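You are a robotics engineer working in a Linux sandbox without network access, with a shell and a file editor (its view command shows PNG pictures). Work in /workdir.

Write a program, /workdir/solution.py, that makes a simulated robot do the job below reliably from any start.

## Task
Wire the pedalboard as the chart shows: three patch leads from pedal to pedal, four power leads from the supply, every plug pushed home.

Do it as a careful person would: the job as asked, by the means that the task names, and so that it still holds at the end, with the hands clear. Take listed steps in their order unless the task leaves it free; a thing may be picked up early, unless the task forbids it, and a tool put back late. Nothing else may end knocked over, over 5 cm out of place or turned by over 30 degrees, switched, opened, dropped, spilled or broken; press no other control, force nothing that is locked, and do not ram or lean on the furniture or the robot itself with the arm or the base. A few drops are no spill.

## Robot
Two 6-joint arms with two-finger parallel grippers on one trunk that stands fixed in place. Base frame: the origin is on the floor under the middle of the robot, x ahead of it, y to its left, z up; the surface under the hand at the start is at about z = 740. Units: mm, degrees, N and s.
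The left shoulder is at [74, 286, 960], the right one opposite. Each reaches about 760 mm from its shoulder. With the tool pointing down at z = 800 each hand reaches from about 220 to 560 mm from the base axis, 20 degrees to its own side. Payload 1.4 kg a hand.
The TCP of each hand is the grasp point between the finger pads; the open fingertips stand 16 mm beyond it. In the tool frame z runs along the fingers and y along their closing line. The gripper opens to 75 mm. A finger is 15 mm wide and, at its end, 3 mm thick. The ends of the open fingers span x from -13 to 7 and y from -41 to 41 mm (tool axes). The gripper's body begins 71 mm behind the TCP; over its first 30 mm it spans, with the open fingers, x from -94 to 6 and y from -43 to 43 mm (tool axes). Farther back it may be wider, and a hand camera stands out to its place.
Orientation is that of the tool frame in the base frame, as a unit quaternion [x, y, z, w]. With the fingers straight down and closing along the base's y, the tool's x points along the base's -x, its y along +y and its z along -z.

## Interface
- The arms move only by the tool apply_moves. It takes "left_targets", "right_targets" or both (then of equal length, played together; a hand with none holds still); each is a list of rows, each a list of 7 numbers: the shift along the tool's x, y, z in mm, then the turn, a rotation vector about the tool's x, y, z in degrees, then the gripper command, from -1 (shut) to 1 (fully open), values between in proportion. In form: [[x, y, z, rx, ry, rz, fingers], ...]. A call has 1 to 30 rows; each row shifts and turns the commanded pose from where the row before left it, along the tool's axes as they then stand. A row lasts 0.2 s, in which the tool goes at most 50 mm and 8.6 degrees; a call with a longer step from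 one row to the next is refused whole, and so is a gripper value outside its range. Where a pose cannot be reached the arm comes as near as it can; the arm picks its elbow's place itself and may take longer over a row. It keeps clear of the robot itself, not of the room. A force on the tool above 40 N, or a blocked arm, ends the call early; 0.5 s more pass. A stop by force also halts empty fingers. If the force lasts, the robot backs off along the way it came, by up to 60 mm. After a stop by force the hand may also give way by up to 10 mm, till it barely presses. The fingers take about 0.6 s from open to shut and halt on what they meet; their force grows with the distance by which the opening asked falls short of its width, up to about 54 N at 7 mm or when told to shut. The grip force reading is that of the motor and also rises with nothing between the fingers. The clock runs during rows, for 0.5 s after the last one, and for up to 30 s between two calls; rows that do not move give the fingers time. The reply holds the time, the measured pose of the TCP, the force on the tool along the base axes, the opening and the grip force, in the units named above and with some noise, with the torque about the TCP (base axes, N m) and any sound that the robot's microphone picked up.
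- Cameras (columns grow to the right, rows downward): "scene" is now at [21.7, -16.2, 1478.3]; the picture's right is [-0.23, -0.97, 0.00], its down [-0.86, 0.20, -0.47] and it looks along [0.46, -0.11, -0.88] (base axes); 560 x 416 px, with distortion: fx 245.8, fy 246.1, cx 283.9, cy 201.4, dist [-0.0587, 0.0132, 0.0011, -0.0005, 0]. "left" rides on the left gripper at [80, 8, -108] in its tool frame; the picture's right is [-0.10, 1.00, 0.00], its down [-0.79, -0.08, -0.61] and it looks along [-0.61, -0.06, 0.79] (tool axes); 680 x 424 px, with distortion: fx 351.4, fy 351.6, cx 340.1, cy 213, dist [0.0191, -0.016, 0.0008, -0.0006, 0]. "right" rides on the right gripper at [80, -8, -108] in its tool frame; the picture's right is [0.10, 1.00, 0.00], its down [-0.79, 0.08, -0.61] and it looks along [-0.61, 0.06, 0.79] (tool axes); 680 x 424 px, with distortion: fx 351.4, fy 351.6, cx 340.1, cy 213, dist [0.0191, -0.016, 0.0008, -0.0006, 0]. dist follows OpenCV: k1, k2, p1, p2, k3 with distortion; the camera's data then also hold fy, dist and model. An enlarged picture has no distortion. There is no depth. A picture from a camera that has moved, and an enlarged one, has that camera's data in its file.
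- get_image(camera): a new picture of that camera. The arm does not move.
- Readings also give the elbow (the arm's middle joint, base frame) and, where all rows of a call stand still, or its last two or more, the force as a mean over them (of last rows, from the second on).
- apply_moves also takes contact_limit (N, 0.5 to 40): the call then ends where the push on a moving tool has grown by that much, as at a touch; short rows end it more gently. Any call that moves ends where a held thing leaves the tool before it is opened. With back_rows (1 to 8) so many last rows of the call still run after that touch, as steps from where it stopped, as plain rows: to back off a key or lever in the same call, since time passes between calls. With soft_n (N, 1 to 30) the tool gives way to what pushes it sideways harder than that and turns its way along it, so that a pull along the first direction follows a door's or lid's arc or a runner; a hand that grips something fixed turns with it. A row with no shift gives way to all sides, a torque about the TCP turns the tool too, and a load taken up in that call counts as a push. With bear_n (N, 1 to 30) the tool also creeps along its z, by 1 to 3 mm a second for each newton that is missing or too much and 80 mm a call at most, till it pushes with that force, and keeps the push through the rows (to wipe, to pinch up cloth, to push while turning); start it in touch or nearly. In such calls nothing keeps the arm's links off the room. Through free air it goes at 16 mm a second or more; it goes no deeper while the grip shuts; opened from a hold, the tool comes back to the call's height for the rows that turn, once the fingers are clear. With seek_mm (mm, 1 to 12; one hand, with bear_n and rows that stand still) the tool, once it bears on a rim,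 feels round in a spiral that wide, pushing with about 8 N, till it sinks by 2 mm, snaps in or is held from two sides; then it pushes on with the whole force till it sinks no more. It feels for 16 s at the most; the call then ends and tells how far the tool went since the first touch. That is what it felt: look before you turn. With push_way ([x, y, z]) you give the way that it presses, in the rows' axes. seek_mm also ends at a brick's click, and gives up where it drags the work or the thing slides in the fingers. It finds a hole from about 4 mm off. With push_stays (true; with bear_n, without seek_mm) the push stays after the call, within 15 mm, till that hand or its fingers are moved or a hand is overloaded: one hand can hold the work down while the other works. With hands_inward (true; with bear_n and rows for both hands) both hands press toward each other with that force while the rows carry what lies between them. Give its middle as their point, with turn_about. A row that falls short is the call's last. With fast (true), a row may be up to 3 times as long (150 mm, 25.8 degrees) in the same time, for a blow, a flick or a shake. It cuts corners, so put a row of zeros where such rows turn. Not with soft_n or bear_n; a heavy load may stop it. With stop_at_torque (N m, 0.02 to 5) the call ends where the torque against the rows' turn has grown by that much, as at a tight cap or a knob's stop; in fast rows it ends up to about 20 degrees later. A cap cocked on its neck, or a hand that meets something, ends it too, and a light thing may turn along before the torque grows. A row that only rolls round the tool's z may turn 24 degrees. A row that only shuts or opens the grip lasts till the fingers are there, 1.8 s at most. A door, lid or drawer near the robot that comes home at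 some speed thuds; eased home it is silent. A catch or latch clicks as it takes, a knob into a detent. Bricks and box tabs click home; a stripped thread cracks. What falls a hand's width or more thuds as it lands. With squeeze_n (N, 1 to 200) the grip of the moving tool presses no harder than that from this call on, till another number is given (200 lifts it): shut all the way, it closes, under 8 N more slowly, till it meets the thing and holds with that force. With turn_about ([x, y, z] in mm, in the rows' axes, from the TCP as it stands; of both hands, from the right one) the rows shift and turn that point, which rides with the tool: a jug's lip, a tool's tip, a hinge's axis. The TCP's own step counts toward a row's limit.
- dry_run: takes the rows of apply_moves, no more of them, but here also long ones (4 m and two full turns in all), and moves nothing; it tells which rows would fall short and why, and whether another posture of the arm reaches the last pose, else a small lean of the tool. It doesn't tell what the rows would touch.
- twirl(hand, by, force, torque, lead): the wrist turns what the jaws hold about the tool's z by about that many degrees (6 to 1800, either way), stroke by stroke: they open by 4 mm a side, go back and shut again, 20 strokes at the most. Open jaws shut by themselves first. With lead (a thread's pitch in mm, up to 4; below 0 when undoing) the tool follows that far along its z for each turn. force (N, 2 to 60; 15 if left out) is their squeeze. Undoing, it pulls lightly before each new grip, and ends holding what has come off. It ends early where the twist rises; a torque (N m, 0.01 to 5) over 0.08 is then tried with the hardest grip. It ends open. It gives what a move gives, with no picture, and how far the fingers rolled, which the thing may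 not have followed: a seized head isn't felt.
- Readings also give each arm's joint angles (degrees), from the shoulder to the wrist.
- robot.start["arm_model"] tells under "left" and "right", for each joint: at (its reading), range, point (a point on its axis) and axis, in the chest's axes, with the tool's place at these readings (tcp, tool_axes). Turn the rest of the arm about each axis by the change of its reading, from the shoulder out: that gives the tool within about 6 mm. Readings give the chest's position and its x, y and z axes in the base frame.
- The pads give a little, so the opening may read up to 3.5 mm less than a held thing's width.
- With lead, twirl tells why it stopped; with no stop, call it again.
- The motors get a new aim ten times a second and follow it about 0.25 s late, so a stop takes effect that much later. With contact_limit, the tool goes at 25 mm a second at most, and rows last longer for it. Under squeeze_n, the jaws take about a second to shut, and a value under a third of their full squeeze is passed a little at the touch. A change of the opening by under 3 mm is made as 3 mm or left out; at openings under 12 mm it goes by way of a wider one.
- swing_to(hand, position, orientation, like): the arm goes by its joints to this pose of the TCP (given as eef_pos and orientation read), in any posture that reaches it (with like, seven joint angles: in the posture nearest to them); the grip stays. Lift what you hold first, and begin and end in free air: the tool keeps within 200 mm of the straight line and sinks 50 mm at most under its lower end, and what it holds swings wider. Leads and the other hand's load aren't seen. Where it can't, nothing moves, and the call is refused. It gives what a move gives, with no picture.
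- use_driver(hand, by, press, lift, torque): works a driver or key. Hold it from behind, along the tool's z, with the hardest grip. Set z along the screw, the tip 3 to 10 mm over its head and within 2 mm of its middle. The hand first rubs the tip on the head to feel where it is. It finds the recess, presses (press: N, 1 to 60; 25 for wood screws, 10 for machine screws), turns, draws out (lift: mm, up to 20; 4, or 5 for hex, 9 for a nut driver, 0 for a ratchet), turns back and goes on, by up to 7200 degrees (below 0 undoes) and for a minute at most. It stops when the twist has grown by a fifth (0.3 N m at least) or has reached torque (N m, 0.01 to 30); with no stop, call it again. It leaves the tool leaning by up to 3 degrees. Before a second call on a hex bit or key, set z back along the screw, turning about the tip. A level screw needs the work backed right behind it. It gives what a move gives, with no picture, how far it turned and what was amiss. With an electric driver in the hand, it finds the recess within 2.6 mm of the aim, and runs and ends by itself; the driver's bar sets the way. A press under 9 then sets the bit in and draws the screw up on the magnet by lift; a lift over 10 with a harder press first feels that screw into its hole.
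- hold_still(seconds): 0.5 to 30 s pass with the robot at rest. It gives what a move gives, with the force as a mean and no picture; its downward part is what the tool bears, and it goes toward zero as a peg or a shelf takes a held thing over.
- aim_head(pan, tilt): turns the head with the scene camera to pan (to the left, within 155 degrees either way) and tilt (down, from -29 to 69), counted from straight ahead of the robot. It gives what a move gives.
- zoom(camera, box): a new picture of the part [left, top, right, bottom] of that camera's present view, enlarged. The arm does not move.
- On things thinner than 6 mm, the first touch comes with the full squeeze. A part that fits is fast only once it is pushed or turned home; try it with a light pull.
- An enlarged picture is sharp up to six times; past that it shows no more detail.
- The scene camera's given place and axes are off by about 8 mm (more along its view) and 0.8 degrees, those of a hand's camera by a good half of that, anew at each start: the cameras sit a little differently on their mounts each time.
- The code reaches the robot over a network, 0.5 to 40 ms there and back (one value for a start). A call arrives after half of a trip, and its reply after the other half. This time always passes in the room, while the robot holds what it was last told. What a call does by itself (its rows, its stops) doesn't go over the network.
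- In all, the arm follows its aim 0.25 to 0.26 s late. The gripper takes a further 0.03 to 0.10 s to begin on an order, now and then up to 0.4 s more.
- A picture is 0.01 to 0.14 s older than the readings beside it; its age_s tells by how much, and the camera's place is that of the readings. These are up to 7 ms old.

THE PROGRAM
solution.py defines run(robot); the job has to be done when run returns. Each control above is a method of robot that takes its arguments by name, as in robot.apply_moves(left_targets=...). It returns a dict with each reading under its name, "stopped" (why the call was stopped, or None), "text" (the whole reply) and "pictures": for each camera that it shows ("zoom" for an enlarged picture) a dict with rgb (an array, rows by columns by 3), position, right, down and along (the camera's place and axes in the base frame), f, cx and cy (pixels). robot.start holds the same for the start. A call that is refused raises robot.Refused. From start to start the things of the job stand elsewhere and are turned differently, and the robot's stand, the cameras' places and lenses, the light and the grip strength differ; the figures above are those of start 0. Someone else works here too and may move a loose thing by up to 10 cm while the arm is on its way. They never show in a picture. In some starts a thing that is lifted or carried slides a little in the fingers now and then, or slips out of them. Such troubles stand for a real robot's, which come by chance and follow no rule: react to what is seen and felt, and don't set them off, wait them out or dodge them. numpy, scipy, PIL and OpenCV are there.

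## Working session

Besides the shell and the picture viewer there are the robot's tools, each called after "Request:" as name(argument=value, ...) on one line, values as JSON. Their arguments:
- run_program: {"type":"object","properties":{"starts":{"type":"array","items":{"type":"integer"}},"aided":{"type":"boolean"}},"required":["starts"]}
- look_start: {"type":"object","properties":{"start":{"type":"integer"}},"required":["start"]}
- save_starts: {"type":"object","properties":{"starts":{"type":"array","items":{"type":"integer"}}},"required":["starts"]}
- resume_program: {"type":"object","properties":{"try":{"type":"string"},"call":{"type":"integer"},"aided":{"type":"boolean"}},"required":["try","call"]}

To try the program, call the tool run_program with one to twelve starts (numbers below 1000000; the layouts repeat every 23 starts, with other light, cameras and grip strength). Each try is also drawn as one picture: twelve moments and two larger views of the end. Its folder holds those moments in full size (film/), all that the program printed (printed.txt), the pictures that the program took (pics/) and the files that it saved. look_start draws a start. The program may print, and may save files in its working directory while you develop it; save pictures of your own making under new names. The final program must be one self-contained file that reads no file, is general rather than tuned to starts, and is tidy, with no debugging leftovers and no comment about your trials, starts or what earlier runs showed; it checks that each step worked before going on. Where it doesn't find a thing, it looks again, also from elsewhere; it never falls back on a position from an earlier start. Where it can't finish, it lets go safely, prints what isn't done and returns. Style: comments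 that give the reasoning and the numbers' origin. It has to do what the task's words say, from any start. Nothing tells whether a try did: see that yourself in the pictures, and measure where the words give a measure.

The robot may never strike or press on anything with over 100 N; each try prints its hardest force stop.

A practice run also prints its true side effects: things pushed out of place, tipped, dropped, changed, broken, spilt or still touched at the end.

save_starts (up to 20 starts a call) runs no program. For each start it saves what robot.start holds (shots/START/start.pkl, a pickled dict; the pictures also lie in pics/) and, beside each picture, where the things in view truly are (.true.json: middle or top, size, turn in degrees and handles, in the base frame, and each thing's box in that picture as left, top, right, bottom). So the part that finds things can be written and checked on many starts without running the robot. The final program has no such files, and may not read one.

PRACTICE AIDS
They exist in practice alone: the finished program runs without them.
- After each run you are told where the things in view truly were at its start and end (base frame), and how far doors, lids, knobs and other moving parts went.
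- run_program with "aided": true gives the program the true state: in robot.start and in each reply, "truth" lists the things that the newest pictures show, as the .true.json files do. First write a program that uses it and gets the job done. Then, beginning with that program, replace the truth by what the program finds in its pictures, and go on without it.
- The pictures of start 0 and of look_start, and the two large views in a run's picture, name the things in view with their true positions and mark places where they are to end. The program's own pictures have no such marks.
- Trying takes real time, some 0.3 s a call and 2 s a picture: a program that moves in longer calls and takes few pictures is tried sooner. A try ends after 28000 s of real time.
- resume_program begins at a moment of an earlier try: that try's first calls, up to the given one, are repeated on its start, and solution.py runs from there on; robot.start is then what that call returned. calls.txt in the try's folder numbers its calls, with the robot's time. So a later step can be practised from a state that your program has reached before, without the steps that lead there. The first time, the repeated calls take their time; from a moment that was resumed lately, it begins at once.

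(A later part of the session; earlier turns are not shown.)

```bash
cd /workdir/dev; wc -l p1.py p2.py p3.py p4.py; cat p1.py
```

```text
  515 p1.py
  322 p2.py
  316 p3.py
  560 p4.py
 1713 total
"""Wires the pedalboard: first the three patch leads, then the four power leads.

The lettering on the pedals ties the three cameras and both arms to the board. The scene camera
finds the leads; a hand camera then measures one plug, on the table and again between the fingers,
and the hand pushes it into its socket until it snaps. After each plug the table is looked over
anew, so a plug that has slipped, rolled or been moved is simply taken from where it now lies.

Lengths are mm, angles degrees, forces N. Unless said otherwise places are in the board's frame:
origin in the middle of the row of sockets, x into the sockets, y to the left, z up. A heading is
the way a pin or a hand points, seen from above; 0 is into the sockets.
"""
from collections import namedtuple
import copy

import cv2
import numpy as np
from PIL import Image, ImageDraw, ImageFont
from scipy.spatial.transform import Rotation
import dbg  #DBG

# ---------------------------------------------------------------------------------------------
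# The job and its things. Sizes are measured on the parts in enlarged pictures.

PEDALS = {'DRIVE': 243., 'PHASE': 137., 'DELAY': -137., 'REVERB': -243.}   # y of their middles
JACKS = {'IN': 31., '9V': 0., 'OUT': -31.}                                  # y from a pedal's middle
SOCKETS = {f'{pedal} {jack}': y + dy for pedal, y in PEDALS.items() for jack, dy in JACKS.items()}
SOCKETS.update({f'supply {n}': 75. - 30 * n for n in (1, 2, 3, 4)})
TOP = 23.05          # the tops of the pedals and of the supply
TABLE = -41.
SOCKET_HEIGHT = 781.  # base frame: the surface at 740, less TABLE

# The chart behind the board, each line with the colour of the lead that is cut to its length.
Line = namedtuple('Line', 'colour left right')
CHART = [Line('orange', 'DRIVE OUT', 'PHASE IN'), Line('blue', 'PHASE OUT', 'DELAY IN'),
         Line('orange', 'DELAY OUT', 'REVERB IN'),
         Line('black', 'DRIVE 9V', 'supply 1'), Line('white', 'PHASE 9V', 'supply 2'),
         Line('white', 'supply 3', 'DELAY 9V'), Line('black', 'supply 4', 'REVERB 9V')]

# A plug is a pin, an eight-sided body and a strain relief. The pads take it `grip` behind the
# body's front: far enough back for the fingers to stay 3 mm off the pedal when it is home.
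# Between the pads, which hide a little of it, it seems `held` wide.
Kind = namedtuple('Kind', 'width body relief pin grip held')
PATCH = Kind(13., 28., 8., 30., 16.5, 13.)
POWER = Kind(10.3, 21.5, 9., 9.5, 14.3, 10.)
KIND = {'orange': PATCH, 'blue': PATCH, 'white': POWER, 'black': POWER}
TAKES = {socket: KIND[line.colour] for line in CHART for socket in line[1:]}
CABLE = {'orange': 150., 'blue': 312., 'white': 189., 'black': 281.}      # from relief to relief

Plug = namedtuple('Plug', 'middle heading score')     # middle of the body; score 1.2 if all is seen
Lead = namedtuple('Lead', 'colour plugs socket course')   # loose plugs; the socket that holds the rest


class Miss(Exception):
    """A step didn't work. The job goes on from a fresh look at the table."""


# ---------------------------------------------------------------------------------------------
# Geometry. All of it takes stacks of values as well as single ones.

RAD = np.pi / 180
EX, EY, EZ = np.eye(3)


def norm(v):
    return np.linalg.norm(v, axis=-1)


def wrap(angle):
    return (angle + 180) % 360 - 180


def ramp(x, low, high):
    return np.clip((x - low) / (high - low), 0, 1)


def towards(heading):
    return np.stack([np.cos(heading * RAD), np.sin(heading * RAD), np.zeros(np.shape(heading))], -1)


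def bearing(v):
    return np.arctan2(v[..., 1], v[..., 0]) / RAD


def rotm(v):
    """Rotation vector (radians) to matrix."""
    v = np.array(v, float)
    return Rotation.from_rotvec(v.reshape(-1, 3)).as_matrix().reshape(v.shape[:-1] + (3, 3))


def rotv(R):
    return Rotation.from_matrix(np.array(R).reshape(-1, 3, 3)).as_rotvec().reshape(R.shape[:-1])


def about(axis, angle):
    return rotm(np.multiply.outer(angle, axis) * RAD)


def back(R):
    return np.swapaxes(R, -1, -2)


def apply(R, v):
    return (R @ np.asarray(v)[..., None])[..., 0]


def posture(heading, tilt=30., roll=0.):
    """Tool axes. Tilted by 30 degrees the fingers' slanting front edge stands nearly upright, clear
    of the pedals, and the hand camera sees plug and socket together."""
    return about(EZ, heading) @ about(EX, roll) @ about(EY, -tilt) @ np.diag([-1., 1, -1])


def heading_of(R):
    return bearing(np.cross(R[..., 1], EZ))


def corners(xs, ys, zs):
    return np.array([(x, y, z) for x in xs for y in ys for z in zs], float)


# ---------------------------------------------------------------------------------------------
# Pictures, and where a camera stands as told by the board's lettering.

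def pick(image, px):
    """The image's values at any array of (column, row)."""
    flat = np.float32(px).reshape(-1, 2)
    block = np.zeros((len(flat) // 1000 + 1, 1000, 2), np.float32)   # remap wants a plane of places
    block.reshape(-1, 2)[:len(flat)] = flat
    out = cv2.remap(image, block, None, cv2.INTER_LINEAR, borderMode=cv2.BORDER_REPLICATE)
    return out.reshape(-1, *image.shape[2:])[:len(flat)].reshape(px.shape[:-1] + image.shape[2:])


class View:
    """A picture with its lens, and the camera's place p and axes R in the frame of the moment."""

    def __init__(self, reply):
        picture, = reply['pictures'].values()
        self.rgb = picture['rgb']
        self.size = np.array(self.rgb.shape[1::-1])
        self.f = np.array([picture['f'], picture.get('fy', picture['f'])])
        self.centre = np.array([picture['cx'], picture['cy']])
        self.dist = np.array(picture.get('dist', np.zeros(5)), float)
        self.p = np.array(picture['position'], float)
        self.R = rotm(rotv(np.array([picture['right'], picture['down'], picture['along']]).T))

    def at(self, p, R):
        view = copy.copy(self)
        view.p, view.R = p, R
        return view

    def project(self, X):
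        X = (X - self.p) @ self.R
        x, y = (np.clip(X[..., i] / np.maximum(X[..., 2], 1e-3), -1.7, 1.7) for i in (0, 1))
        if self.dist.any():
            k1, k2, p1, p2, k3 = self.dist
            r = x * x + y * y
            x, y = x * k + 2 * p1 * x * y + p2 * (r + 2 * x * x), y * k + p1 * (r + 2 * y * y) + 2 * p2 * x * y
        return np.stack([x, y], -1) * self.f + self.centre

    def shows(self, X, border=0):
        px = self.project(X)
        return ((px > border) & (px < self.size - 1 - border)).all(-1)

    def colours(self, X):
        return pick(self.rgb, self.project(X))

    def drop(self, X, z):
        """X, moved along the line of sight to the height z."""
        return self.p + (X - self.p) * ((z - self.p[2]) / (X[..., 2] - self.p[2]))[..., None]

    def box(self, X):
        px = self.project(X)
        low = np.clip(px.min(0), 0, self.size - 20)
        return [*map(float, low), *map(float, np.clip(px.max(0), low + 20, self.size))]


FINE = 3    # pixels per mm of the marks' patterns
Mark = namedtuple('Mark', 'middle right down pattern channel small')


def lettering(text, width, height):
    sheet = Image.new('L', (900, 160))
    pen = ImageDraw.Draw(sheet)
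    pen.text((20, 20), text, 255, ImageFont.load_default(100), stroke_width=2)
    if text == '1':     # the supply's 1 has a foot, that of the built-in font has none
        left, _, right, bottom = sheet.getbbox()
        pen.rectangle((left, bottom - 11, right + 16, bottom - 1), 255)
    size = round(width * FINE), round(height * FINE)
    ink = cv2.resize(np.float32(sheet.crop(sheet.getbbox())), size, interpolation=cv2.INTER_AREA)
    return cv2.GaussianBlur(np.pad(ink, 2 * FINE), (0, 0), 1.)


def socket_ring(radius, face):
    r = np.hypot(*np.mgrid[-7 * FINE:7 * FINE + 1, -7 * FINE:7 * FINE + 1]) / FINE
    return cv2.GaussianBlur(np.float32(np.where(r < radius, 0, np.where(r < radius + .7, 150, face))), (0, 0), 1.)


def board_marks():
    """All that is printed on the board, and its sockets, each with the colour channel that shows
    it best against its paint: red, yellow (with black letters), green, violet and black."""
    marks = []

    def add(middle, right, down, pattern, channel, small=False):
        marks.append(Mark(np.array(middle, float), right, down, pattern, np.float32(channel), small))

    for name, dy, height, ink, paint in (('DRIVE', -.2, 15.8, EY, EX), ('PHASE', -.3, 14, -EX, EX),
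                                         ('DELAY', .6, 14.8, EX, EY), ('REVERB', -.1, 11.7, EY, EZ)):
        add((75.6, PEDALS[name] + dy, TOP), EY, EX, lettering(name, 67.5, height), ink)
        for jack, w, h, on_top, radius in (('IN', 12.6, 10, 1.06, 3.6), ('9V', 16.2, 10, 1.06, 3.15),
                                           ('OUT', 23.3, 8.2, 1, 3.6)):
            y = SOCKETS[f'{name} {jack}']
            add((0, y, 14.75), -EY, -EZ, lettering(jack, w, h), ink)
            add((9.1, y, TOP), -EY, -EX, lettering(jack, w * on_top, h * on_top), ink)
            add((-.4, y, 0), -EY, -EZ, socket_ring(radius, 200), paint, True)
    grey = .3, .4, .3
    for n in '1234':
        y = SOCKETS[f'supply {n}']
        add((0, y, 14.75), -EY, -EZ, lettering(n, 7.7 if n == '4' else 6.9, 10), grey)
        add((10.6, y + .2, TOP), -EY, -EX, lettering(n, 11 if n == '4' else 9.8, 14.2), grey)
        add((-.4, y, 0), -EY, -EZ, socket_ring(3.15, 15), grey, True)
    add((39.6, -.6, TOP), -EY, -EX, lettering('9 V SUPPLY', 88, 11.2), grey)
    return marks


MARKS = board_marks()


def find_marks(view, reach):
    """The marks that show within `reach` mm of where the view expects them: their places on the
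    board, and the points in their planes where they seem to be."""
    def vertex(before, at, after):
        return .5 * (before - after) / min(before - 2 * at + after, -1e-9)

    found = []
    for mark in MARKS:
        sight = (mark.middle - view.p) / norm(mark.middle - view.p)
        facing = sight @ np.cross(mark.right, mark.down) > .2
        # The rings are alike and 30 mm apart, so a wide search would mix them up.
        if not facing or not view.shows(mark.middle, -reach) or (mark.small and reach > 15):
            continue
        m = int(reach * FINE)
        h, w = mark.pattern.shape
        i, j = np.mgrid[-m:h + m, -m:w + m]
        X = mark.middle + ((j - (w - 1) / 2)[..., None] * mark.right + (i - (h - 1) / 2)[..., None] * mark.down) / FINE
        match = cv2.matchTemplate(view.colours(X).astype(np.float32) @ mark.channel, mark.pattern, cv2.TM_CCOEFF_NORMED)
        i, j = np.unravel_index(match.argmax(), match.shape)
        if match[i, j] > .62 and 0 < i < 2 * m and 0 < j < 2 * m and view.shows(X[i:i + h:h - 1, j:j + w:w - 1]).all():
            shift = ((j - m + vertex(*match[i, j - 1:j + 2])) * mark.right
                     + (i - m + vertex(*match[i - 1:i + 2, j])) * mark.down)
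            found.append((mark.middle, mark.middle + shift / FINE))
    return np.array(found).reshape(-1, 2, 3).transpose(1, 0, 2)


def resect(view, spread, turn, reaches):
    """Moves the view to where the marks fit, from within about `spread` mm and `turn` degrees.
    Gives the new view, how many marks agree, and the information matrix of its shift and turn."""
    given, prior = view, np.diag(np.repeat([spread, turn * RAD], 3) ** -2.)
    for reach in reaches:
        X, seen = find_marks(view, reach)
        if len(X) < 3:
            return given, 0, None
        px = view.project(seen)
        for slack in np.r_[np.geomspace(2 * reach, 1, 10), 1, 1]:    # wrong matches lose weight by and by
            now = view.project(X)
            slopes = np.stack([(view.project(X - .01 * e) - now) / .01 for e in np.eye(3)]
                              + [(view.project(X - 1e-4 * np.cross(e, X - view.p)) - now) / 1e-4 for e in np.eye(3)], -1)
            # A mark is good to 0.2 pixels and to the 0.12 mm of its measured place.
            noise = np.hypot(.2, .12 * view.f[0] / ((X - view.p) @ view.R[:, 2]))[:, None]
            error, slopes = (px - now) / noise, slopes / noise[..., None]
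            weight = (1 + (norm(error) / (2.5 * slack)) ** 2) ** -2 / slack ** 2
            info = np.einsum('n,nia,nib->ab', weight, slopes, slopes)
            pull = prior @ np.r_[given.p - view.p, rotv(given.R @ view.R.T)]
            step = np.linalg.solve(info + prior, np.einsum('n,nia,ni->a', weight, slopes, error) + pull)
            view = view.at(view.p + step[:3], rotm(step[3:]) @ view.R)
    return view, (norm(error) < 3).sum(), info


def board_shift(views, reach):
    """How the board has slid on the table, seen by cameras whose places are known: (shift, turn),
    or None if too few marks agree."""
    X, seen = [], []
    for view in views:
        a, b = find_marks(view, reach)
        X.append(a[:, :2] @ [1, 1j])
        seen.append(view.drop(b, a[:, 2])[:, :2] @ [1, 1j])
    X, seen = np.concatenate(X), np.concatenate(seen)
    if len(X) < 6:
        return None
    error = np.abs(seen - X)
    for slack in np.geomspace(reach, .4, 8):
        weight = (1 + (error / slack) ** 2) ** -2
        a, b = weight @ X / weight.sum(), weight @ seen / weight.sum()
        turn = np.angle(weight @ ((seen - b) * np.conj(X - a)))
        shift = b - a * np.exp(1j * turn)
        error = np.abs(seen - shift - X * np.exp(1j * turn))
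    return (np.array([shift.real, shift.imag, 0]), turn / RAD) if (error < .8).sum() >= 6 else None


def find_board(view):
    """The board's origin and axes in the base frame, roughly, from the row of four painted tops;
    and the share of that paint which is seen."""
    x, y = np.mgrid[250:900:4, -600:600:4]
    tops = np.dstack([x, y, np.full(x.shape, SOCKET_HEIGHT + TOP)])
    hsv = cv2.cvtColor(view.colours(tops), cv2.COLOR_RGB2HSV_FULL).astype(float)
    paints = [cv2.blur(np.float32((np.abs(wrap(hsv[..., 0] * 360 / 256 - hue)) < within) & (hsv[..., 1] > vivid)), (22, 28))
              for hue, within, vivid in ((0, 14, 110), (46, 14, 110), (132, 35, 70), (262, 28, 70))]
    best = -1, None, None
    for turn in np.arange(-40., 41):
        c, s, _ = towards(turn) / 4
        share = sum(cv2.warpAffine(paint, np.array([[1, 0, -dy * c], [0, 1, dy * s]]), paint.shape[::-1])
                    for paint, dy in zip(paints, PEDALS.values())) / 4
        i = np.unravel_index(share.argmax(), share.shape)
        if share[i] > best[0]:
            best = share[i], tops[i], about(EZ, turn)
    share, middle, axes = best
    return middle - axes @ [52, 0, TOP], axes, share


# ---------------------------------------------------------------------------------------------
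# Finding plugs and cables.

class Plan:
    """A piece of the table as from straight above, a pixel a mm, at the height of a lying plug's
    axis; with a mask (0 to 1) for each colour of lead."""
    HEIGHT = TABLE + 5.5

    def __init__(self, views, low, high):
        self.low = np.round(low[:2])
        x, y = np.mgrid[self.low[0]:high[0], self.low[1]:high[1]]
        self.places = X = np.dstack([x, y, np.full(x.shape, self.HEIGHT)])
        self.rgb = views[0].colours(X)
        for view in views[1:]:
            self.rgb = np.where(view.shows(X, 2)[..., None], view.colours(X), self.rgb)
        # Colours are taken as log ratios to the ground around, which removes light, cast and
        # shade. On the grey table orange is 1.5 redder than blue, blue is -1.1, white is 0.45
        # lighter and black 1.1 darker; the ramps reach about halfway there.
        ground = np.log(cv2.medianBlur(self.rgb, 45) + np.float32(4))
        ratio = np.log(self.rgb + np.float32(4)) - ground
        tone, warmth, level = ratio.mean(2), ratio[..., 0] - ratio[..., 2], ground.mean(2)
        plain = ramp(np.abs(warmth), .6, .35)
        dark_ground = np.minimum(level - np.percentile(level, 65) + .35, 0)   # grey isn't white there
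        self.masks = {'orange': ramp(warmth, .5, 1), 'blue': ramp(-warmth, .35, .75),
                      'white': ramp(tone + dark_ground, .08, .3) * plain, 'black': ramp(-tone, .35, .8) * plain}
        hue = ground[..., 0] - ground[..., 2]
        self.off_table = cv2.blur(np.float32((dark_ground < -.1) | (np.abs(hue - np.median(hue)) > .25)), (41, 41))
        self.ridges = {colour: cv2.GaussianBlur(mask, (0, 0), .8) for colour, mask in self.masks.items()}

    def read(self, image, X):
        return pick(image, (X[..., :2] - self.low)[..., ::-1])

    def draw(self, image, X, value, width):
        cv2.polylines(image, [np.int32(X[:, :2] - self.low)[:, ::-1].copy()], False, value, width)

    def plugs(self, colour, headings=np.arange(0., 360, 10)):
        """Whatever may be a plug of this colour, the best first. A body is full of the colour and
        has none beside it or ahead; a cable goes on from its rear."""
        kind, mask = KIND[colour], self.masks[colour]
        l, w = kind.body / 2, kind.width / 2
        spots, weights = [], []
        for start, end, across, weight in ((1 - l, l - 1, np.linspace(1 - w, w - 1, 4), 1),
                                           (-l, l, (-w - 3.5, -w - 1.5, w + 1.5, w + 3.5), -.6),
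                                           (l + 1.5, l + 5, (.5 - w, 1.5 - w, w - 1.5, w - .5), -.4),
                                           (-l - 10, -l - 5, (-w - .5, w + .5), -.2),
                                           (-l - 12, -l - 1, (0,), .2)):
            spots.append(corners(np.linspace(start, end, int((end - start) / 3) + 2), across, (0,)))
            weights += [weight / len(spots[-1])] * len(spots[-1])
        spots = np.concatenate(spots)

        def fit(X, heading):
            return self.read(mask, X[..., None, :] + spots @ back(about(EZ, heading))) @ weights

        X = np.argwhere(cv2.blur(mask, (7, 7))[::2, ::2] > .72) * 2 + self.low
        X = np.c_[X, np.full(len(X), self.HEIGHT)]
        scores, guesses = fit(X[:, None], headings), []
        while scores.size and scores.max() > .55 and len(guesses) < 30:
            i, j = np.unravel_index(scores.argmax(), scores.shape)
            near = np.mgrid[-2:2.1:.5, -2:2.1:.5, -9:9.1:1.5].reshape(3, -1).T
            score = fit(X[i] + near * [1, 1, 0], headings[j] + near[:, 2])
            best = np.average(near, 0, np.exp((score - score.max()) / .015))
            plug = Plug(X[i] + best * [1, 1, 0], wrap(headings[j] + best[2]), score.max())
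            scores[np.ix_(norm(X - plug.middle) < kind.width, np.abs(wrap(headings - plug.heading)) < 120)] = 0
            # Front and rear look much alike; 30 mm of cable tell them apart.
            gaps = self.follow(colour, root(kind, plug), plug.heading + 180, 30)[-1].cost[0]
            guesses.append((plug.score - .03 * gaps, plug))
        plugs = []
        for worth, plug in sorted(guesses, key=lambda guess: -guess[0]):
            offsets = [np.abs((plug.middle - other.middle) @ about(EZ, other.heading)) for other in plugs]
            if worth > .5 and not any(along < kind.body and across < .7 * kind.width for along, across, _ in offsets):
                plugs.append(plug)
        return plugs

    Step = namedtuple('Step', 'place heading cost parent')

    def follow(self, colour, place, heading, length):
        """The 400 cheapest ways that a cable may take from here, in steps of 3 mm. Bends and steps
        off its colour cost, so it runs straight on under or across another cable."""
        turns = np.arange(-12., 13, 4)
        steps = [self.Step(np.array([place]), np.array([heading]), np.zeros(1), np.zeros(1, int))]
        for _ in range(int(length / 3)):
            last = steps[-1]
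            parent, turn = np.repeat(np.arange(len(last.cost)), len(turns)), np.tile(turns, len(last.cost))
            heading = last.heading[parent] + turn
            place = last.place[parent] + 3 * towards(heading)
            cost = last.cost[parent] + (turn / 20) ** 2 + ramp(self.read(self.ridges[colour], place), .85, .1)
            order = np.argsort(cost)
            alike = np.round(np.c_[place[:, :2] / 1.2, heading % 360 / 8]) @ [1e6, 1e2, 1]
            keep = order[np.sort(np.unique(alike[order], return_index=True)[1])][:400]
            steps.append(self.Step(place[keep], heading[keep], cost[keep], parent[keep]))
        return steps

    @staticmethod
    def join(steps, colour, plug):
        """What it costs to take this plug for the far end of the cable in `steps`, and its course.
        A true lead costs under 10, or some 30 where much of it is hidden."""
        end = root(KIND[colour], plug)
        costs = [step.cost + (norm(step.place - end) / 2.5) ** 2 + (wrap(step.heading - plug.heading) / 20) ** 2
                 + ((3 * n - CABLE[colour]) / 15) ** 2 for n, step in enumerate(steps)]
        n = int(np.argmin([cost.min() for cost in costs]))
        i, course = costs[n].argmin(), []
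        for step in steps[n::-1]:
            course.append(step.place[i])
            i = step.parent[i]
        return costs[n].min() + 30 * max(1.05 - plug.score, 0), np.array(course[::-1])


def root(kind, plug):
    """Where the cable leaves a plug."""
    return plug.middle - towards(plug.heading) * (kind.body / 2 + kind.relief - 2)


def body_edges(kind):
    """The 24 edges of a plug's body (x along the pin), and the normals of the two faces at each."""
    def around(angles):
        return np.roll(towards(angles), 1, -1)

    angles = np.arange(8) * 45.
    corner = around(angles + 22.5) * kind.width / 2 / np.cos(22.5 * RAD)
    following, half, cap, face = np.roll(corner, -1, 0), EX * kind.body / 2, np.tile(EX, (8, 1)), around(angles + 45)
    ends = np.stack([np.r_[corner + half, corner + half, corner - half],
                     np.r_[corner - half, following + half, following - half]], 1)
    return ends, np.stack([np.r_[around(angles), cap, -cap], np.r_[face, face, face]], 1)


def fit_plug(view, kind, middle, axes, spread, turn):
    """Fits the body's edges to an enlarged picture; its known size gives the distance. `spread` is
    how far it may be off (lengthwise in the picture, across, along the sight) and `turn` how far
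    turned (roll, pitch, yaw). Gives its middle and axes, and the edges' mean strength."""
    edges, normals = body_edges(kind)
    sight = (middle - view.p) / norm(middle - view.p)
    across = np.cross(sight, axes[:, 0]) / norm(np.cross(sight, axes[:, 0]))
    ways = np.array([np.cross(across, sight), across, sight])
    sigma = np.r_[spread, np.array(turn) * RAD]
    scale = view.f[0] / ((middle - view.p) @ view.R[:, 2])        # pixels per mm
    image = cv2.GaussianBlur(np.log(view.rgb + np.float32(25)), (0, 0), max(.04 * scale, .6))
    # This filter answers to a step and not to a slope, so soft shadows don't draw the fit.
    sharp = np.float32([.25, .25, 0, -.75, -.75, 0, .75, .75, 0, -.25, -.25])[:, None]
    n, cell = 90, .1 * scale                                      # each edge is sought 9 mm around
    grid = np.mgrid[-n:n + 1, -n:n + 1].transpose(1, 2, 0) * cell
    rng = np.random.default_rng(0)

    def pose(u):
        x = u * sigma
        return middle + x[:, :3] @ ways, axes @ rotm(x[:, 3:] * [0, 1, 1]) @ rotm(x[:, 3:] * EX)

    def strength(u, maps):
        p, R = pose(u)
        off = view.project(p[:, None] + pieces.mean(1) @ back(R)) - centres
        at = np.clip(np.einsum('sab,nsb->nsa', frames, off) / cell, -n, n) + n
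        at[..., 0] += np.arange(len(pieces)) * (2 * n + 1)
        return pick(maps, at[..., ::-1]) @ weights / weights.sum()

    best = np.zeros((1, 6))
    for width, reaches in ((1., (6, 4, 3, 2, 1, 0)), (.25, (3, 2, 1, 0))):
        (p,), (R,) = pose(best)
        seen = (np.einsum('ei,efi->ef', (view.p - p) @ R - edges[:, 0], normals) > 0).any(1)
        pieces = np.array([(a + (b - a) * i / parts, a + (b - a) * (i + 1) / parts) for a, b in edges[seen]
                           for parts in [3 if a[0] != b[0] else 1] for i in range(parts)])
        px = view.project(p + pieces @ R.T)
        centres, lengths = px.mean(1), norm(px[:, 1] - px[:, 0]) + 1e-6
        along = (px[:, 1] - px[:, 0]) / lengths[:, None]
        frames = np.stack([along[:, ::-1] * [1, -1], along], 1)
        weights = lengths * np.where(pieces[:, 0, 0] != pieces[:, 1, 0], .6, 1)
        # For each piece of edge, a map of how strongly an edge of its length and slant shows.
        maps = np.concatenate([np.log1p(norm(cv2.filter2D(cv2.blur(
            pick(image, centre + grid @ frame), (2 * int(.4 * length / cell) + 1, 1)), -1, sharp)) / .03)
            for centre, frame, length in zip(centres, frames, lengths)])
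        u = best + width * np.r_[np.zeros((1, 6)), rng.normal(size=(int(12000 * width), 6))]
        for reach in reaches:     # breed the best poses, on edges that are widened less and less
            widened = cv2.dilate(maps, np.ones((2 * reach + 1, 1)))
            widened = cv2.GaussianBlur(widened, (1, 0), 0, sigmaY=.5 + reach / 2) if reach else maps
            jitter = np.minimum(.03 * (1 + reach) / (sigma * [1, 1, .2, 5, 12, 12]), .5)
            for _ in range(3):
                top = u[np.argsort(.012 * (u ** 2).sum(1) - strength(u, widened))[:30 + 30 * reach]]
                a, b, c = top[rng.integers(len(top), size=(3, 500 + 300 * reach))]
                u = np.r_[top, a + rng.uniform(0, .6, (len(a), 1)) * (b - c) + jitter * rng.normal(size=a.shape)]
        best = top[:5].mean(0)[None]
    (p,), (R,) = pose(best)
    dbg.fit(view, kind, middle, axes, spread, turn, p, R, strength(best, maps)[0])  #DBG
    return p, R, strength(best, maps)[0]


def find_finger(views, outline):
    """The shift that lays a finger's outline (pixels, clockwise) on an edge from dark to light. The
    fingers are what stays dark in the pictures from all places."""
    px, out = [], []
    for a, b in zip(outline, outline[1:]):
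        px += [*np.linspace(a, b, 14)[1:-1]]
        out += [(b - a)[::-1] * [1, -1] / norm(b - a)] * 12
    light = np.minimum(np.max([view.rgb.mean(2) / np.median(view.rgb) for view in views], 0), 1.1).astype(np.float32)
    best = np.zeros(2)
    for reach, step, probe in ((36, 1.5, 2), (2, .1, 1)):
        shifts = best + np.mgrid[-reach:reach:step, -reach:reach:step].reshape(2, -1).T
        outside, inside = (pick(light, shifts[:, None] + px + side * np.array(out)) for side in (probe, -probe))
        best = shifts[np.tanh((outside - inside) * probe ** 2).mean(1).argmax()]
    return best
```

```bash
cd /workdir/dev; cat p2.py
```

```text
# ---------------------------------------------------------------------------------------------
# An arm: where it truly is, and how to bring it somewhere.

class Arm:
    JOINTS = [0, 1, 3, 4, 5, 6]       # of the seven readings; the third joint is fixed
    # The joints give way like springs; these figures come from the readings under known loads.
    STIFFNESS = np.array([80, 80, 80, 10, 10, 10]) * RAD    # N m per degree, from aim to reading
    FLEX = np.array([0, 0, 0, .3, .7, 0])                   # degrees per N m that no reading shows
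    FRICTION = np.array([.12, .25, .25, .3, .22, .15])      # degrees by which a joint stops short, at least
    PLAY = np.array([.12, .02, .01, .01, .04, .03])         # backlash, degrees either way
    # What differs from start to start, with its spread: the six joints' zeros, the camera's shift
    # and turn on its mount, the arm's shift and turn against the board, and the wrist's two flexes.
    SPREAD = np.r_[1, .8, .8, 2.5, 2.5, 3, [4.5] * 3, [.4] * 3, [12] * 3, .3, .4, 1.5, .15, .4]
    # The robot keeps these points of the hand (body, camera, fingers) ahead of or over the upper
    # front edge of the plate that its arms stand on. Both are fitted to what dry_run refuses.
    BULK = np.r_[corners((-78, 6), (-40, 40), (-55, -90, -120)), corners((74,), (3, 13), (-101, -124)),
                 corners((-37, 6), (-33, 33), (-30,)), corners((0,), (-16, 16), (16,))]
    PLATE = np.array([184, 0, 870])

    def __init__(self, robot, board, name):
        self.robot, self.board, self.name = robot, board, name
        self.side = 1 if name == 'left' else -1
        model, chest = robot.start['arm_model'][name], np.array(robot.start['chest position'])
        self.zero, self.limits, points, axes = (np.array(model[key])[self.JOINTS] for key in ('at', 'range', 'point', 'axis'))
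        self.points, self.axes = points + chest, axes / norm(axes)[:, None]
        self.tcp, self.tool = model['tcp'] + chest, rotm(rotv(np.array(model['tool_axes']).T))
        self.errors, self.doubt = np.zeros(20), np.diag(self.SPREAD ** 2)
        self.errors[18:] = .3, .9
        self.q, self.play = self.zero, np.zeros(6)
        self.read(robot.start)
        self.commanded, self.aim, self.width = self.reading, self.q, 75.
        self.other, self.snaps = None, 0

    def read(self, reply):
        self.reply = reply
        self.reading = (np.array(reply[self.name + '_eef_pos'], float),
                        Rotation.from_quat(reply[self.name + '_orientation']).as_matrix())
        q = np.array(reply[self.name + '_joint angles'])[self.JOINTS]
        p, _, points, axes = self.chain(q)      # the joints read to 0.1 degrees only; the TCP's reading is finer
        slopes = np.cross(axes, p - points) * RAD
        q = q + slopes @ np.linalg.solve(slopes.T @ slopes + 5 * np.eye(3), self.reading[0] - p)
        self.q, self.play = q, np.clip(self.play - (q - self.q), -self.PLAY, self.PLAY)
        self.opening = reply[self.name + '_gripper_width']

    def chain(self, q):
        """As the robot reckons it, in the base frame: TCP, tool axes, the joints' points and axes."""
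        turns = rotm(self.axes * ((q - self.zero) * RAD)[..., None])
        R, shift, points, axes = np.broadcast_to(np.eye(3), q.shape[:-1] + (3, 3)), 0, [], []
        for i in range(6):
            points.append(R @ self.points[i] + shift)
            axes.append(R @ self.axes[i])
            R = R @ turns[..., i, :, :]
            shift = points[-1] - R @ self.points[i]
        return R @ self.tcp + shift, R @ self.tool, np.stack(points, -2), np.stack(axes, -2)

    def load(self, q):
        """The torque (N m) of the hand's 1.3 kg on the fourth and fifth joints."""
        _, R, points, axes = self.chain(q)
        centre = (.35 * points[..., 4, :] + .95 * points[..., 5, :] + 30 * R[..., 2]) / 1.3
        return (np.cross(centre[..., None, :] - points[..., 3:5, :], -1.3 * 9.81e-3 * EZ) * axes[..., 3:5, :]).sum(-1)

    def model(self, q):
        """The same as `chain`, but as it truly is, and in the board's frame."""
        true = q + self.errors[:6]
        true[..., 3:5] += self.load(q) * self.errors[18:]
        p, R, points, axes = self.chain(true)
        turn = self.board.turn.T @ rotm(self.errors[15:18] * RAD) @ self.board.axes.T
        shift = (self.errors[12:15] - self.board.shift) @ self.board.turn - turn @ self.board.origin
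        return p @ turn.T + shift, turn @ R, points @ turn.T + shift, axes @ turn.T

    def pose(self, pushing=False):
        """Where the tool is."""
        flex = self.FLEX * self.STIFFNESS * (self.aim - self.q) if pushing else 0
        return self.model(self.q + self.play - flex)[:2]

    def solve(self, p, R, q=None):
        """Joint angles for tool poses, and their margins (-99: out of reach)."""
        p = np.broadcast_to(p, np.broadcast_shapes(np.shape(p), R.shape[:-1]))
        if q is None:
            azimuth = bearing(p - self.model(self.q)[2][0])
            q = np.stack(np.broadcast_arrays(-self.side * azimuth, 30, 100, 40, 90,
                                             self.side * wrap(heading_of(R) - azimuth)), -1)
        q = np.array(np.broadcast_to(q, p.shape[:-1] + (6,)), float)
        for _ in range(16):
            at, Q, points, axes = self.model(q)
            error = np.concatenate([p - at, 200 * rotv(R @ back(Q))], -1)    # a turn counts at 200 mm
            if norm(error).max() < .03:
                break
            slopes = np.concatenate([np.cross(axes, at[..., None, :] - points), 200 * axes], -1)
            step = np.linalg.solve(slopes @ back(slopes) + 25 * np.eye(6), slopes @ error[..., None])[..., 0] / RAD
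            q += step / np.maximum(np.abs(step).max(-1, keepdims=True) / 20, 1)
            q[..., 2] = np.maximum(q[..., 2], 5)      # the elbow stays bent the one way
        return q, np.where(norm(error) < .5, self.margin(q), -99)

    def margin(self, q):
        """Degrees left to the nearest joint's end; or, if fewer, half the mm left to the robot's plate."""
        p, R = self.chain(q)[:2]
        room = (p[..., None, :] + self.BULK * [1, self.side, 1] @ back(R) - self.PLATE)[..., ::2].max(-1).min(-1)
        return np.minimum(np.minimum(q - self.limits[:, 0], self.limits[:, 1] - q).min(-1), room / 2)

    # Seeing. Each picture of the board corrects the errors, as in a Kalman filter.

    def picture(self, box=None):
        """A picture whose camera pose is the one given with it, in the tool's frame."""
        view = View(self.robot.zoom(camera=self.name, box=box) if box else self.robot.get_image(camera=self.name))
        R = self.chain(self.q)[1]
        return view.at((view.p - self.reading[0]) @ R, R.T @ view.R)

    def in_tool(self, picture, errors=None):
        errors = self.errors if errors is None else errors
        turn = rotm(errors[9:12] * RAD)
        return picture.at(turn @ picture.p + errors[6:9], turn @ picture.R)

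    def in_room(self, picture):
        (p, R), view = self.pose(), self.in_tool(picture)
        return view.at(p + R @ view.p, R @ view.R)

    def zoom(self, X):
        """An enlarged picture round points of the tool's frame."""
        return self.picture(self.in_tool(self.wide).box(X))

    def slopes(self, view):
        """How each of the errors shifts and turns the camera."""
        def turning(axes, pivots):
            return np.hstack([np.cross(axes, view.p - pivots), axes]) * RAD

        def shifting(axes):
            return np.hstack([axes, 0 * axes])

        p, R, points, axes = self.model(self.q)
        joints, first = turning(axes, points), self.board.turn
        return np.vstack([joints, shifting(R.T), turning(R.T, p), shifting(first),
                          turning(first, (self.errors[12:15] - self.board.shift) @ first),
                          joints[3:5] * self.load(self.q)[:, None]]).T

    def learn(self, misfit, noise):
        """One update of the filter. `misfit` gives measured minus expected, and the latter's slopes."""
        before = self.errors
        for _ in range(4):
            error, slopes = misfit()
            gain = self.doubt @ slopes.T @ np.linalg.inv(slopes @ self.doubt @ slopes.T + noise)
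            self.errors = before + gain @ (error + slopes @ (self.errors - before))
        self.doubt = self.doubt - gain @ slopes @ self.doubt

    def look(self):
        """A whole picture, placed by the model; and placed by the board's marks (None if too few show)."""
        self.wide = self.picture()
        view = self.in_room(self.wide)
        noise = np.diag(np.repeat([.35, .1 * RAD], 3) ** 2)       # what the model leaves unexplained
        doubt = np.diag(self.slopes(view) @ self.doubt @ self.slopes(view).T + noise)
        spread, turn = np.sqrt(doubt[:3].sum()), np.sqrt(doubt[3:].sum()) / RAD
        seen, marks, info = resect(view, spread, turn, (32, 10, 3) if turn > 1 else (8, 3))
        if marks < (10 if turn > 1 else 5):
            dbg.log('  no marks', self.name, marks)  #DBG
            return view, None

        def misfit():
            now = self.in_room(self.wide)
            return np.r_[seen.p - now.p, rotv(seen.R @ now.R.T)], self.slopes(now)

        noise = noise + np.linalg.inv(info + np.diag([.01] * 3 + [100] * 3))
        error, slopes = misfit()
        e0 = error  #DBG
        chi = error @ np.linalg.solve(slopes @ self.doubt @ slopes.T + noise, error)  #DBG
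        if error @ np.linalg.solve(slopes @ self.doubt @ slopes.T + noise, error) < 100:    # else the board has moved
            self.learn(misfit, noise)
        dbg.log('  look', self.name, marks, e0[:3], e0[3:] / RAD, 'res', misfit()[0][:3], round(chi))  #DBG
        return self.in_room(self.wide), seen

    def learn_fingertips(self, pictures):
        """The board shows where the camera is, the wide open fingers how it sits on the hand."""
        right = np.array([(-27, 37.5, -10), (-7, 37.5, 16), (5, 37.5, 16), (5, 40.3, 16), (4.9, 44.1, -8)])
        fingers = np.array([right, right[::-1] * [1, -1, 1]])

        def middles(errors):
            return self.in_tool(self.wide, errors).project(fingers).mean(1).ravel()

        def misfit():
            shifts = [find_finger(pictures, outline) for outline in self.in_tool(self.wide).project(fingers)]
            moved = np.array([middles(self.errors + .01 * e) for e in np.eye(20)])
            return np.ravel(shifts), (moved - middles(self.errors)).T / .01

        before = self.errors, self.doubt
        e0 = misfit()[0]  #DBG
        self.learn(misfit, .5 ** 2 * np.eye(4))
        dbg.log('  tips', self.name, e0, misfit()[0], before[0][6:12], self.errors[6:12])  #DBG
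        if norm(misfit()[0]) < 1.5 and np.abs(self.errors[9:12]).max() < 1.5:
            return True
        self.errors, self.doubt = before      # no place of the camera explains both fingers
        return False

    # Moving. Moves are planned in joint angles, so the arm's aim is known at all times.

    def legs(self, qs):
        """The shifts and turns, in the tool's axes, from the commanded pose through these postures."""
        p, R = (np.concatenate([[now], then]) for now, then in zip(self.commanded, self.chain(np.array(qs))))
        return np.hstack([apply(back(R[:-1]), np.diff(p, axis=0)), rotv(back(R[:-1]) @ R[1:]) / RAD])

    def send(self, qs, others=None):
        """Takes the arm through these postures; and, in step with it, the other arm through those."""
        moves = {self: qs, self.other: others} if others else {self: qs}
        legs = {arm: arm.legs(moves[arm]) for arm in moves}
        counts = np.max([norm(each.reshape(-1, 2, 3)) / (49, 8.5) for each in legs.values()], (0, 2)).astype(int) + 1   # a row's limits
        rows = {arm: np.array([[*leg[:3] @ rotm(leg[3:] * RAD * i / n) / n, *leg[3:] / n, arm.width / 37.5 - 1]
                               for leg, n in zip(legs[arm], counts) for i in range(n)]) for arm in moves}
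        for i in range(0, counts.sum(), 30):
            reply = self.robot.apply_moves(**{arm.name + '_targets': rows[arm][i:i + 30].tolist() for arm in moves})
            dbg.reply(reply)  #DBG
            self.read(reply)
            self.other.read(reply)
            self.snaps += 'snap' in reply['text']
            if reply['stopped'] or 'out of reach' in reply['text']:
                self.regain()
                self.other.regain()
                raise Miss(reply['stopped'] or f'the {self.name} arm fell short')
        for arm in moves:
            arm.commanded, arm.aim = arm.chain(moves[arm][-1])[:2], moves[arm][-1]

    def regain(self):
        """Sets the commanded pose to where the hand is, after a move that ended elsewhere."""
        here, q = self.reading, self.q
        try:
            self.read(self.robot.swing_to(hand=self.name, position=self.reply[self.name + '_eef_pos'],
                                          orientation=self.reply[self.name + '_orientation'],
                                          like=self.reply[self.name + '_joint angles']))
        except self.robot.Refused as why:
            print(f'{self.name} arm: {why}')
        self.commanded, self.aim = here, q

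    def arc(self, q0, q1, step=40):
        """From one posture to another by the joints."""
        (p0, p1), _, _, _ = self.model(np.array([q0, q1]))
        n = int(max(1.15 * norm(p1 - p0) / step, np.abs(q1 - q0).max() / 6)) + 1
        return list(np.linspace(q0, q1, n + 1)[1:])

    def line(self, q0, p1, R1, step=25):
        """From a posture to a pose in a straight line; where that can't be, in an arch or by the joints."""
        q1, margin = self.solve(p1, R1)
        if margin < -1:
            raise Miss(f'out of the {self.name} arm\'s reach')
        p0, R0 = self.model(q0)[:2]
        turn = wrap(heading_of(R1) - heading_of(R0))
        turn += 360 * np.round((self.turn(q0, q1) - turn) / 360)
        rest = rotv(R0.T @ about(EZ, -turn) @ R1)
        n = int(max(norm(p1 - p0) / step, (abs(turn) + norm(rest) / RAD) / 6)) + 1
        t = np.arange(1, n + 1)[:, None] / n
        for arch in (0, 20, 45):
            qs, margins = self.solve(p0 + t * (p1 - p0) + arch * np.sin(np.pi * t) * EZ,
                                     about(EZ, turn * t[:, 0]) @ R0 @ rotm(rest * t), q0 + t * (q1 - q0))
            if margins.min() >= min(0, self.margin(q0), margin) - .1:
                return list(qs)
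        return self.arc(q0, q1, step)

    def turn(self, q0, q1):
        """About how far, and which way round, the hand turns between two postures."""
        return self.side * ((q1 - q0)[..., 5] - (q1 - q0)[..., 0])

    def route(self, *poses, swing=False):
        qs = self.arc(self.aim, self.solve(*poses[0])[0]) if swing else self.line(self.aim, *poses[0])
        for pose in poses[1:]:
            qs += self.line(qs[-1], *pose)
        return qs

    def lag(self):
        """How far the hand is held back from its aim. Friction and weight explain up to 10 mm."""
        return norm(self.commanded[0] - self.reading[0])

    def go(self, *poses, swing=False):
        """Through these poses in free air; with `swing`, by the joints to the first."""
        qs = self.route(*poses, swing=swing)
        self.send(qs + qs[-1:])
        if self.lag() > 35:
            dbg.log('  short', self.aim - self.q)  #DBG
            self.regain()
            raise Miss(f'the {self.name} arm did not get where it was sent')

    def carry(self, *poses):
        """Like `go`, with a lead in the hand. Should its cable catch, the soft arm would pull with
        about 10 N more for each 50 mm, so it goes in such stretches, and back if it is held."""
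        qs = [self.aim] + self.route(*poses)
        legs = self.legs(qs)
        ends = [*np.flatnonzero(np.diff(np.cumsum(norm(legs[:, :3]) + norm(legs[:, 3:])) // 60)) + 1, len(qs) - 1]
        for start, end in zip([0] + ends, ends):
            self.send(qs[start + 1:end + 1] or qs[-1:])
            dbg.lags.append(round(self.lag()))  #DBG
            if self.lag() > 22:
                dbg.log('  caught', self.pose()[0], self.commanded[0] - self.reading[0], self.reply[self.name + '_force'])  #DBG
                self.send(qs[end::-1])
                raise Miss('its cable has caught on something')
        dbg.log('  lags', dbg.lags); dbg.lags.clear()  #DBG

    def nudge(self, p, R):
        """A short move that makes up for friction and backlash. A joint that goes on the same way
        will lag as it does now; one that turns back will lag on the other side."""
        short = self.solve(p, R, self.q)[0] - self.q - self.play
        way, lag = np.tanh(short / .1), self.aim - self.q
        slack = np.maximum(self.FRICTION - np.sign(short) * lag, 0) + self.PLAY + np.sign(short) * self.play
        aim = self.aim + short + way * slack
        self.send(self.arc(self.aim, aim, 10) + [aim])

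    def settle(self, p, R, within, tries):
        """Brings the tool exactly to a pose close by. Gives what is left of the way."""
        for _ in range(tries):
            at, Q = self.pose()
            dbg.log('     settle', p - at, rotv(R @ Q.T) / RAD)  #DBG
            if norm(p - at) < within and norm(rotv(R @ Q.T)) < RAD:
                break
            self.nudge(p, R)
        return p - self.pose()[0]

    def give(self, q, point, force):
        """How far the joints give when the tool presses on a point with this force. The wrist is so
        soft that a plain push of 12 N would tip the hand by 20 degrees; to push straight, each
        joint has to be aimed so far beyond its place."""
        points, axes = self.model(q)[2:]
        return np.cross(axes, point - points) @ force / 1000 * (1 / self.STIFFNESS + self.FLEX)

    def grip(self, width):
        self.width = width
        self.send([self.aim] * 3)
```

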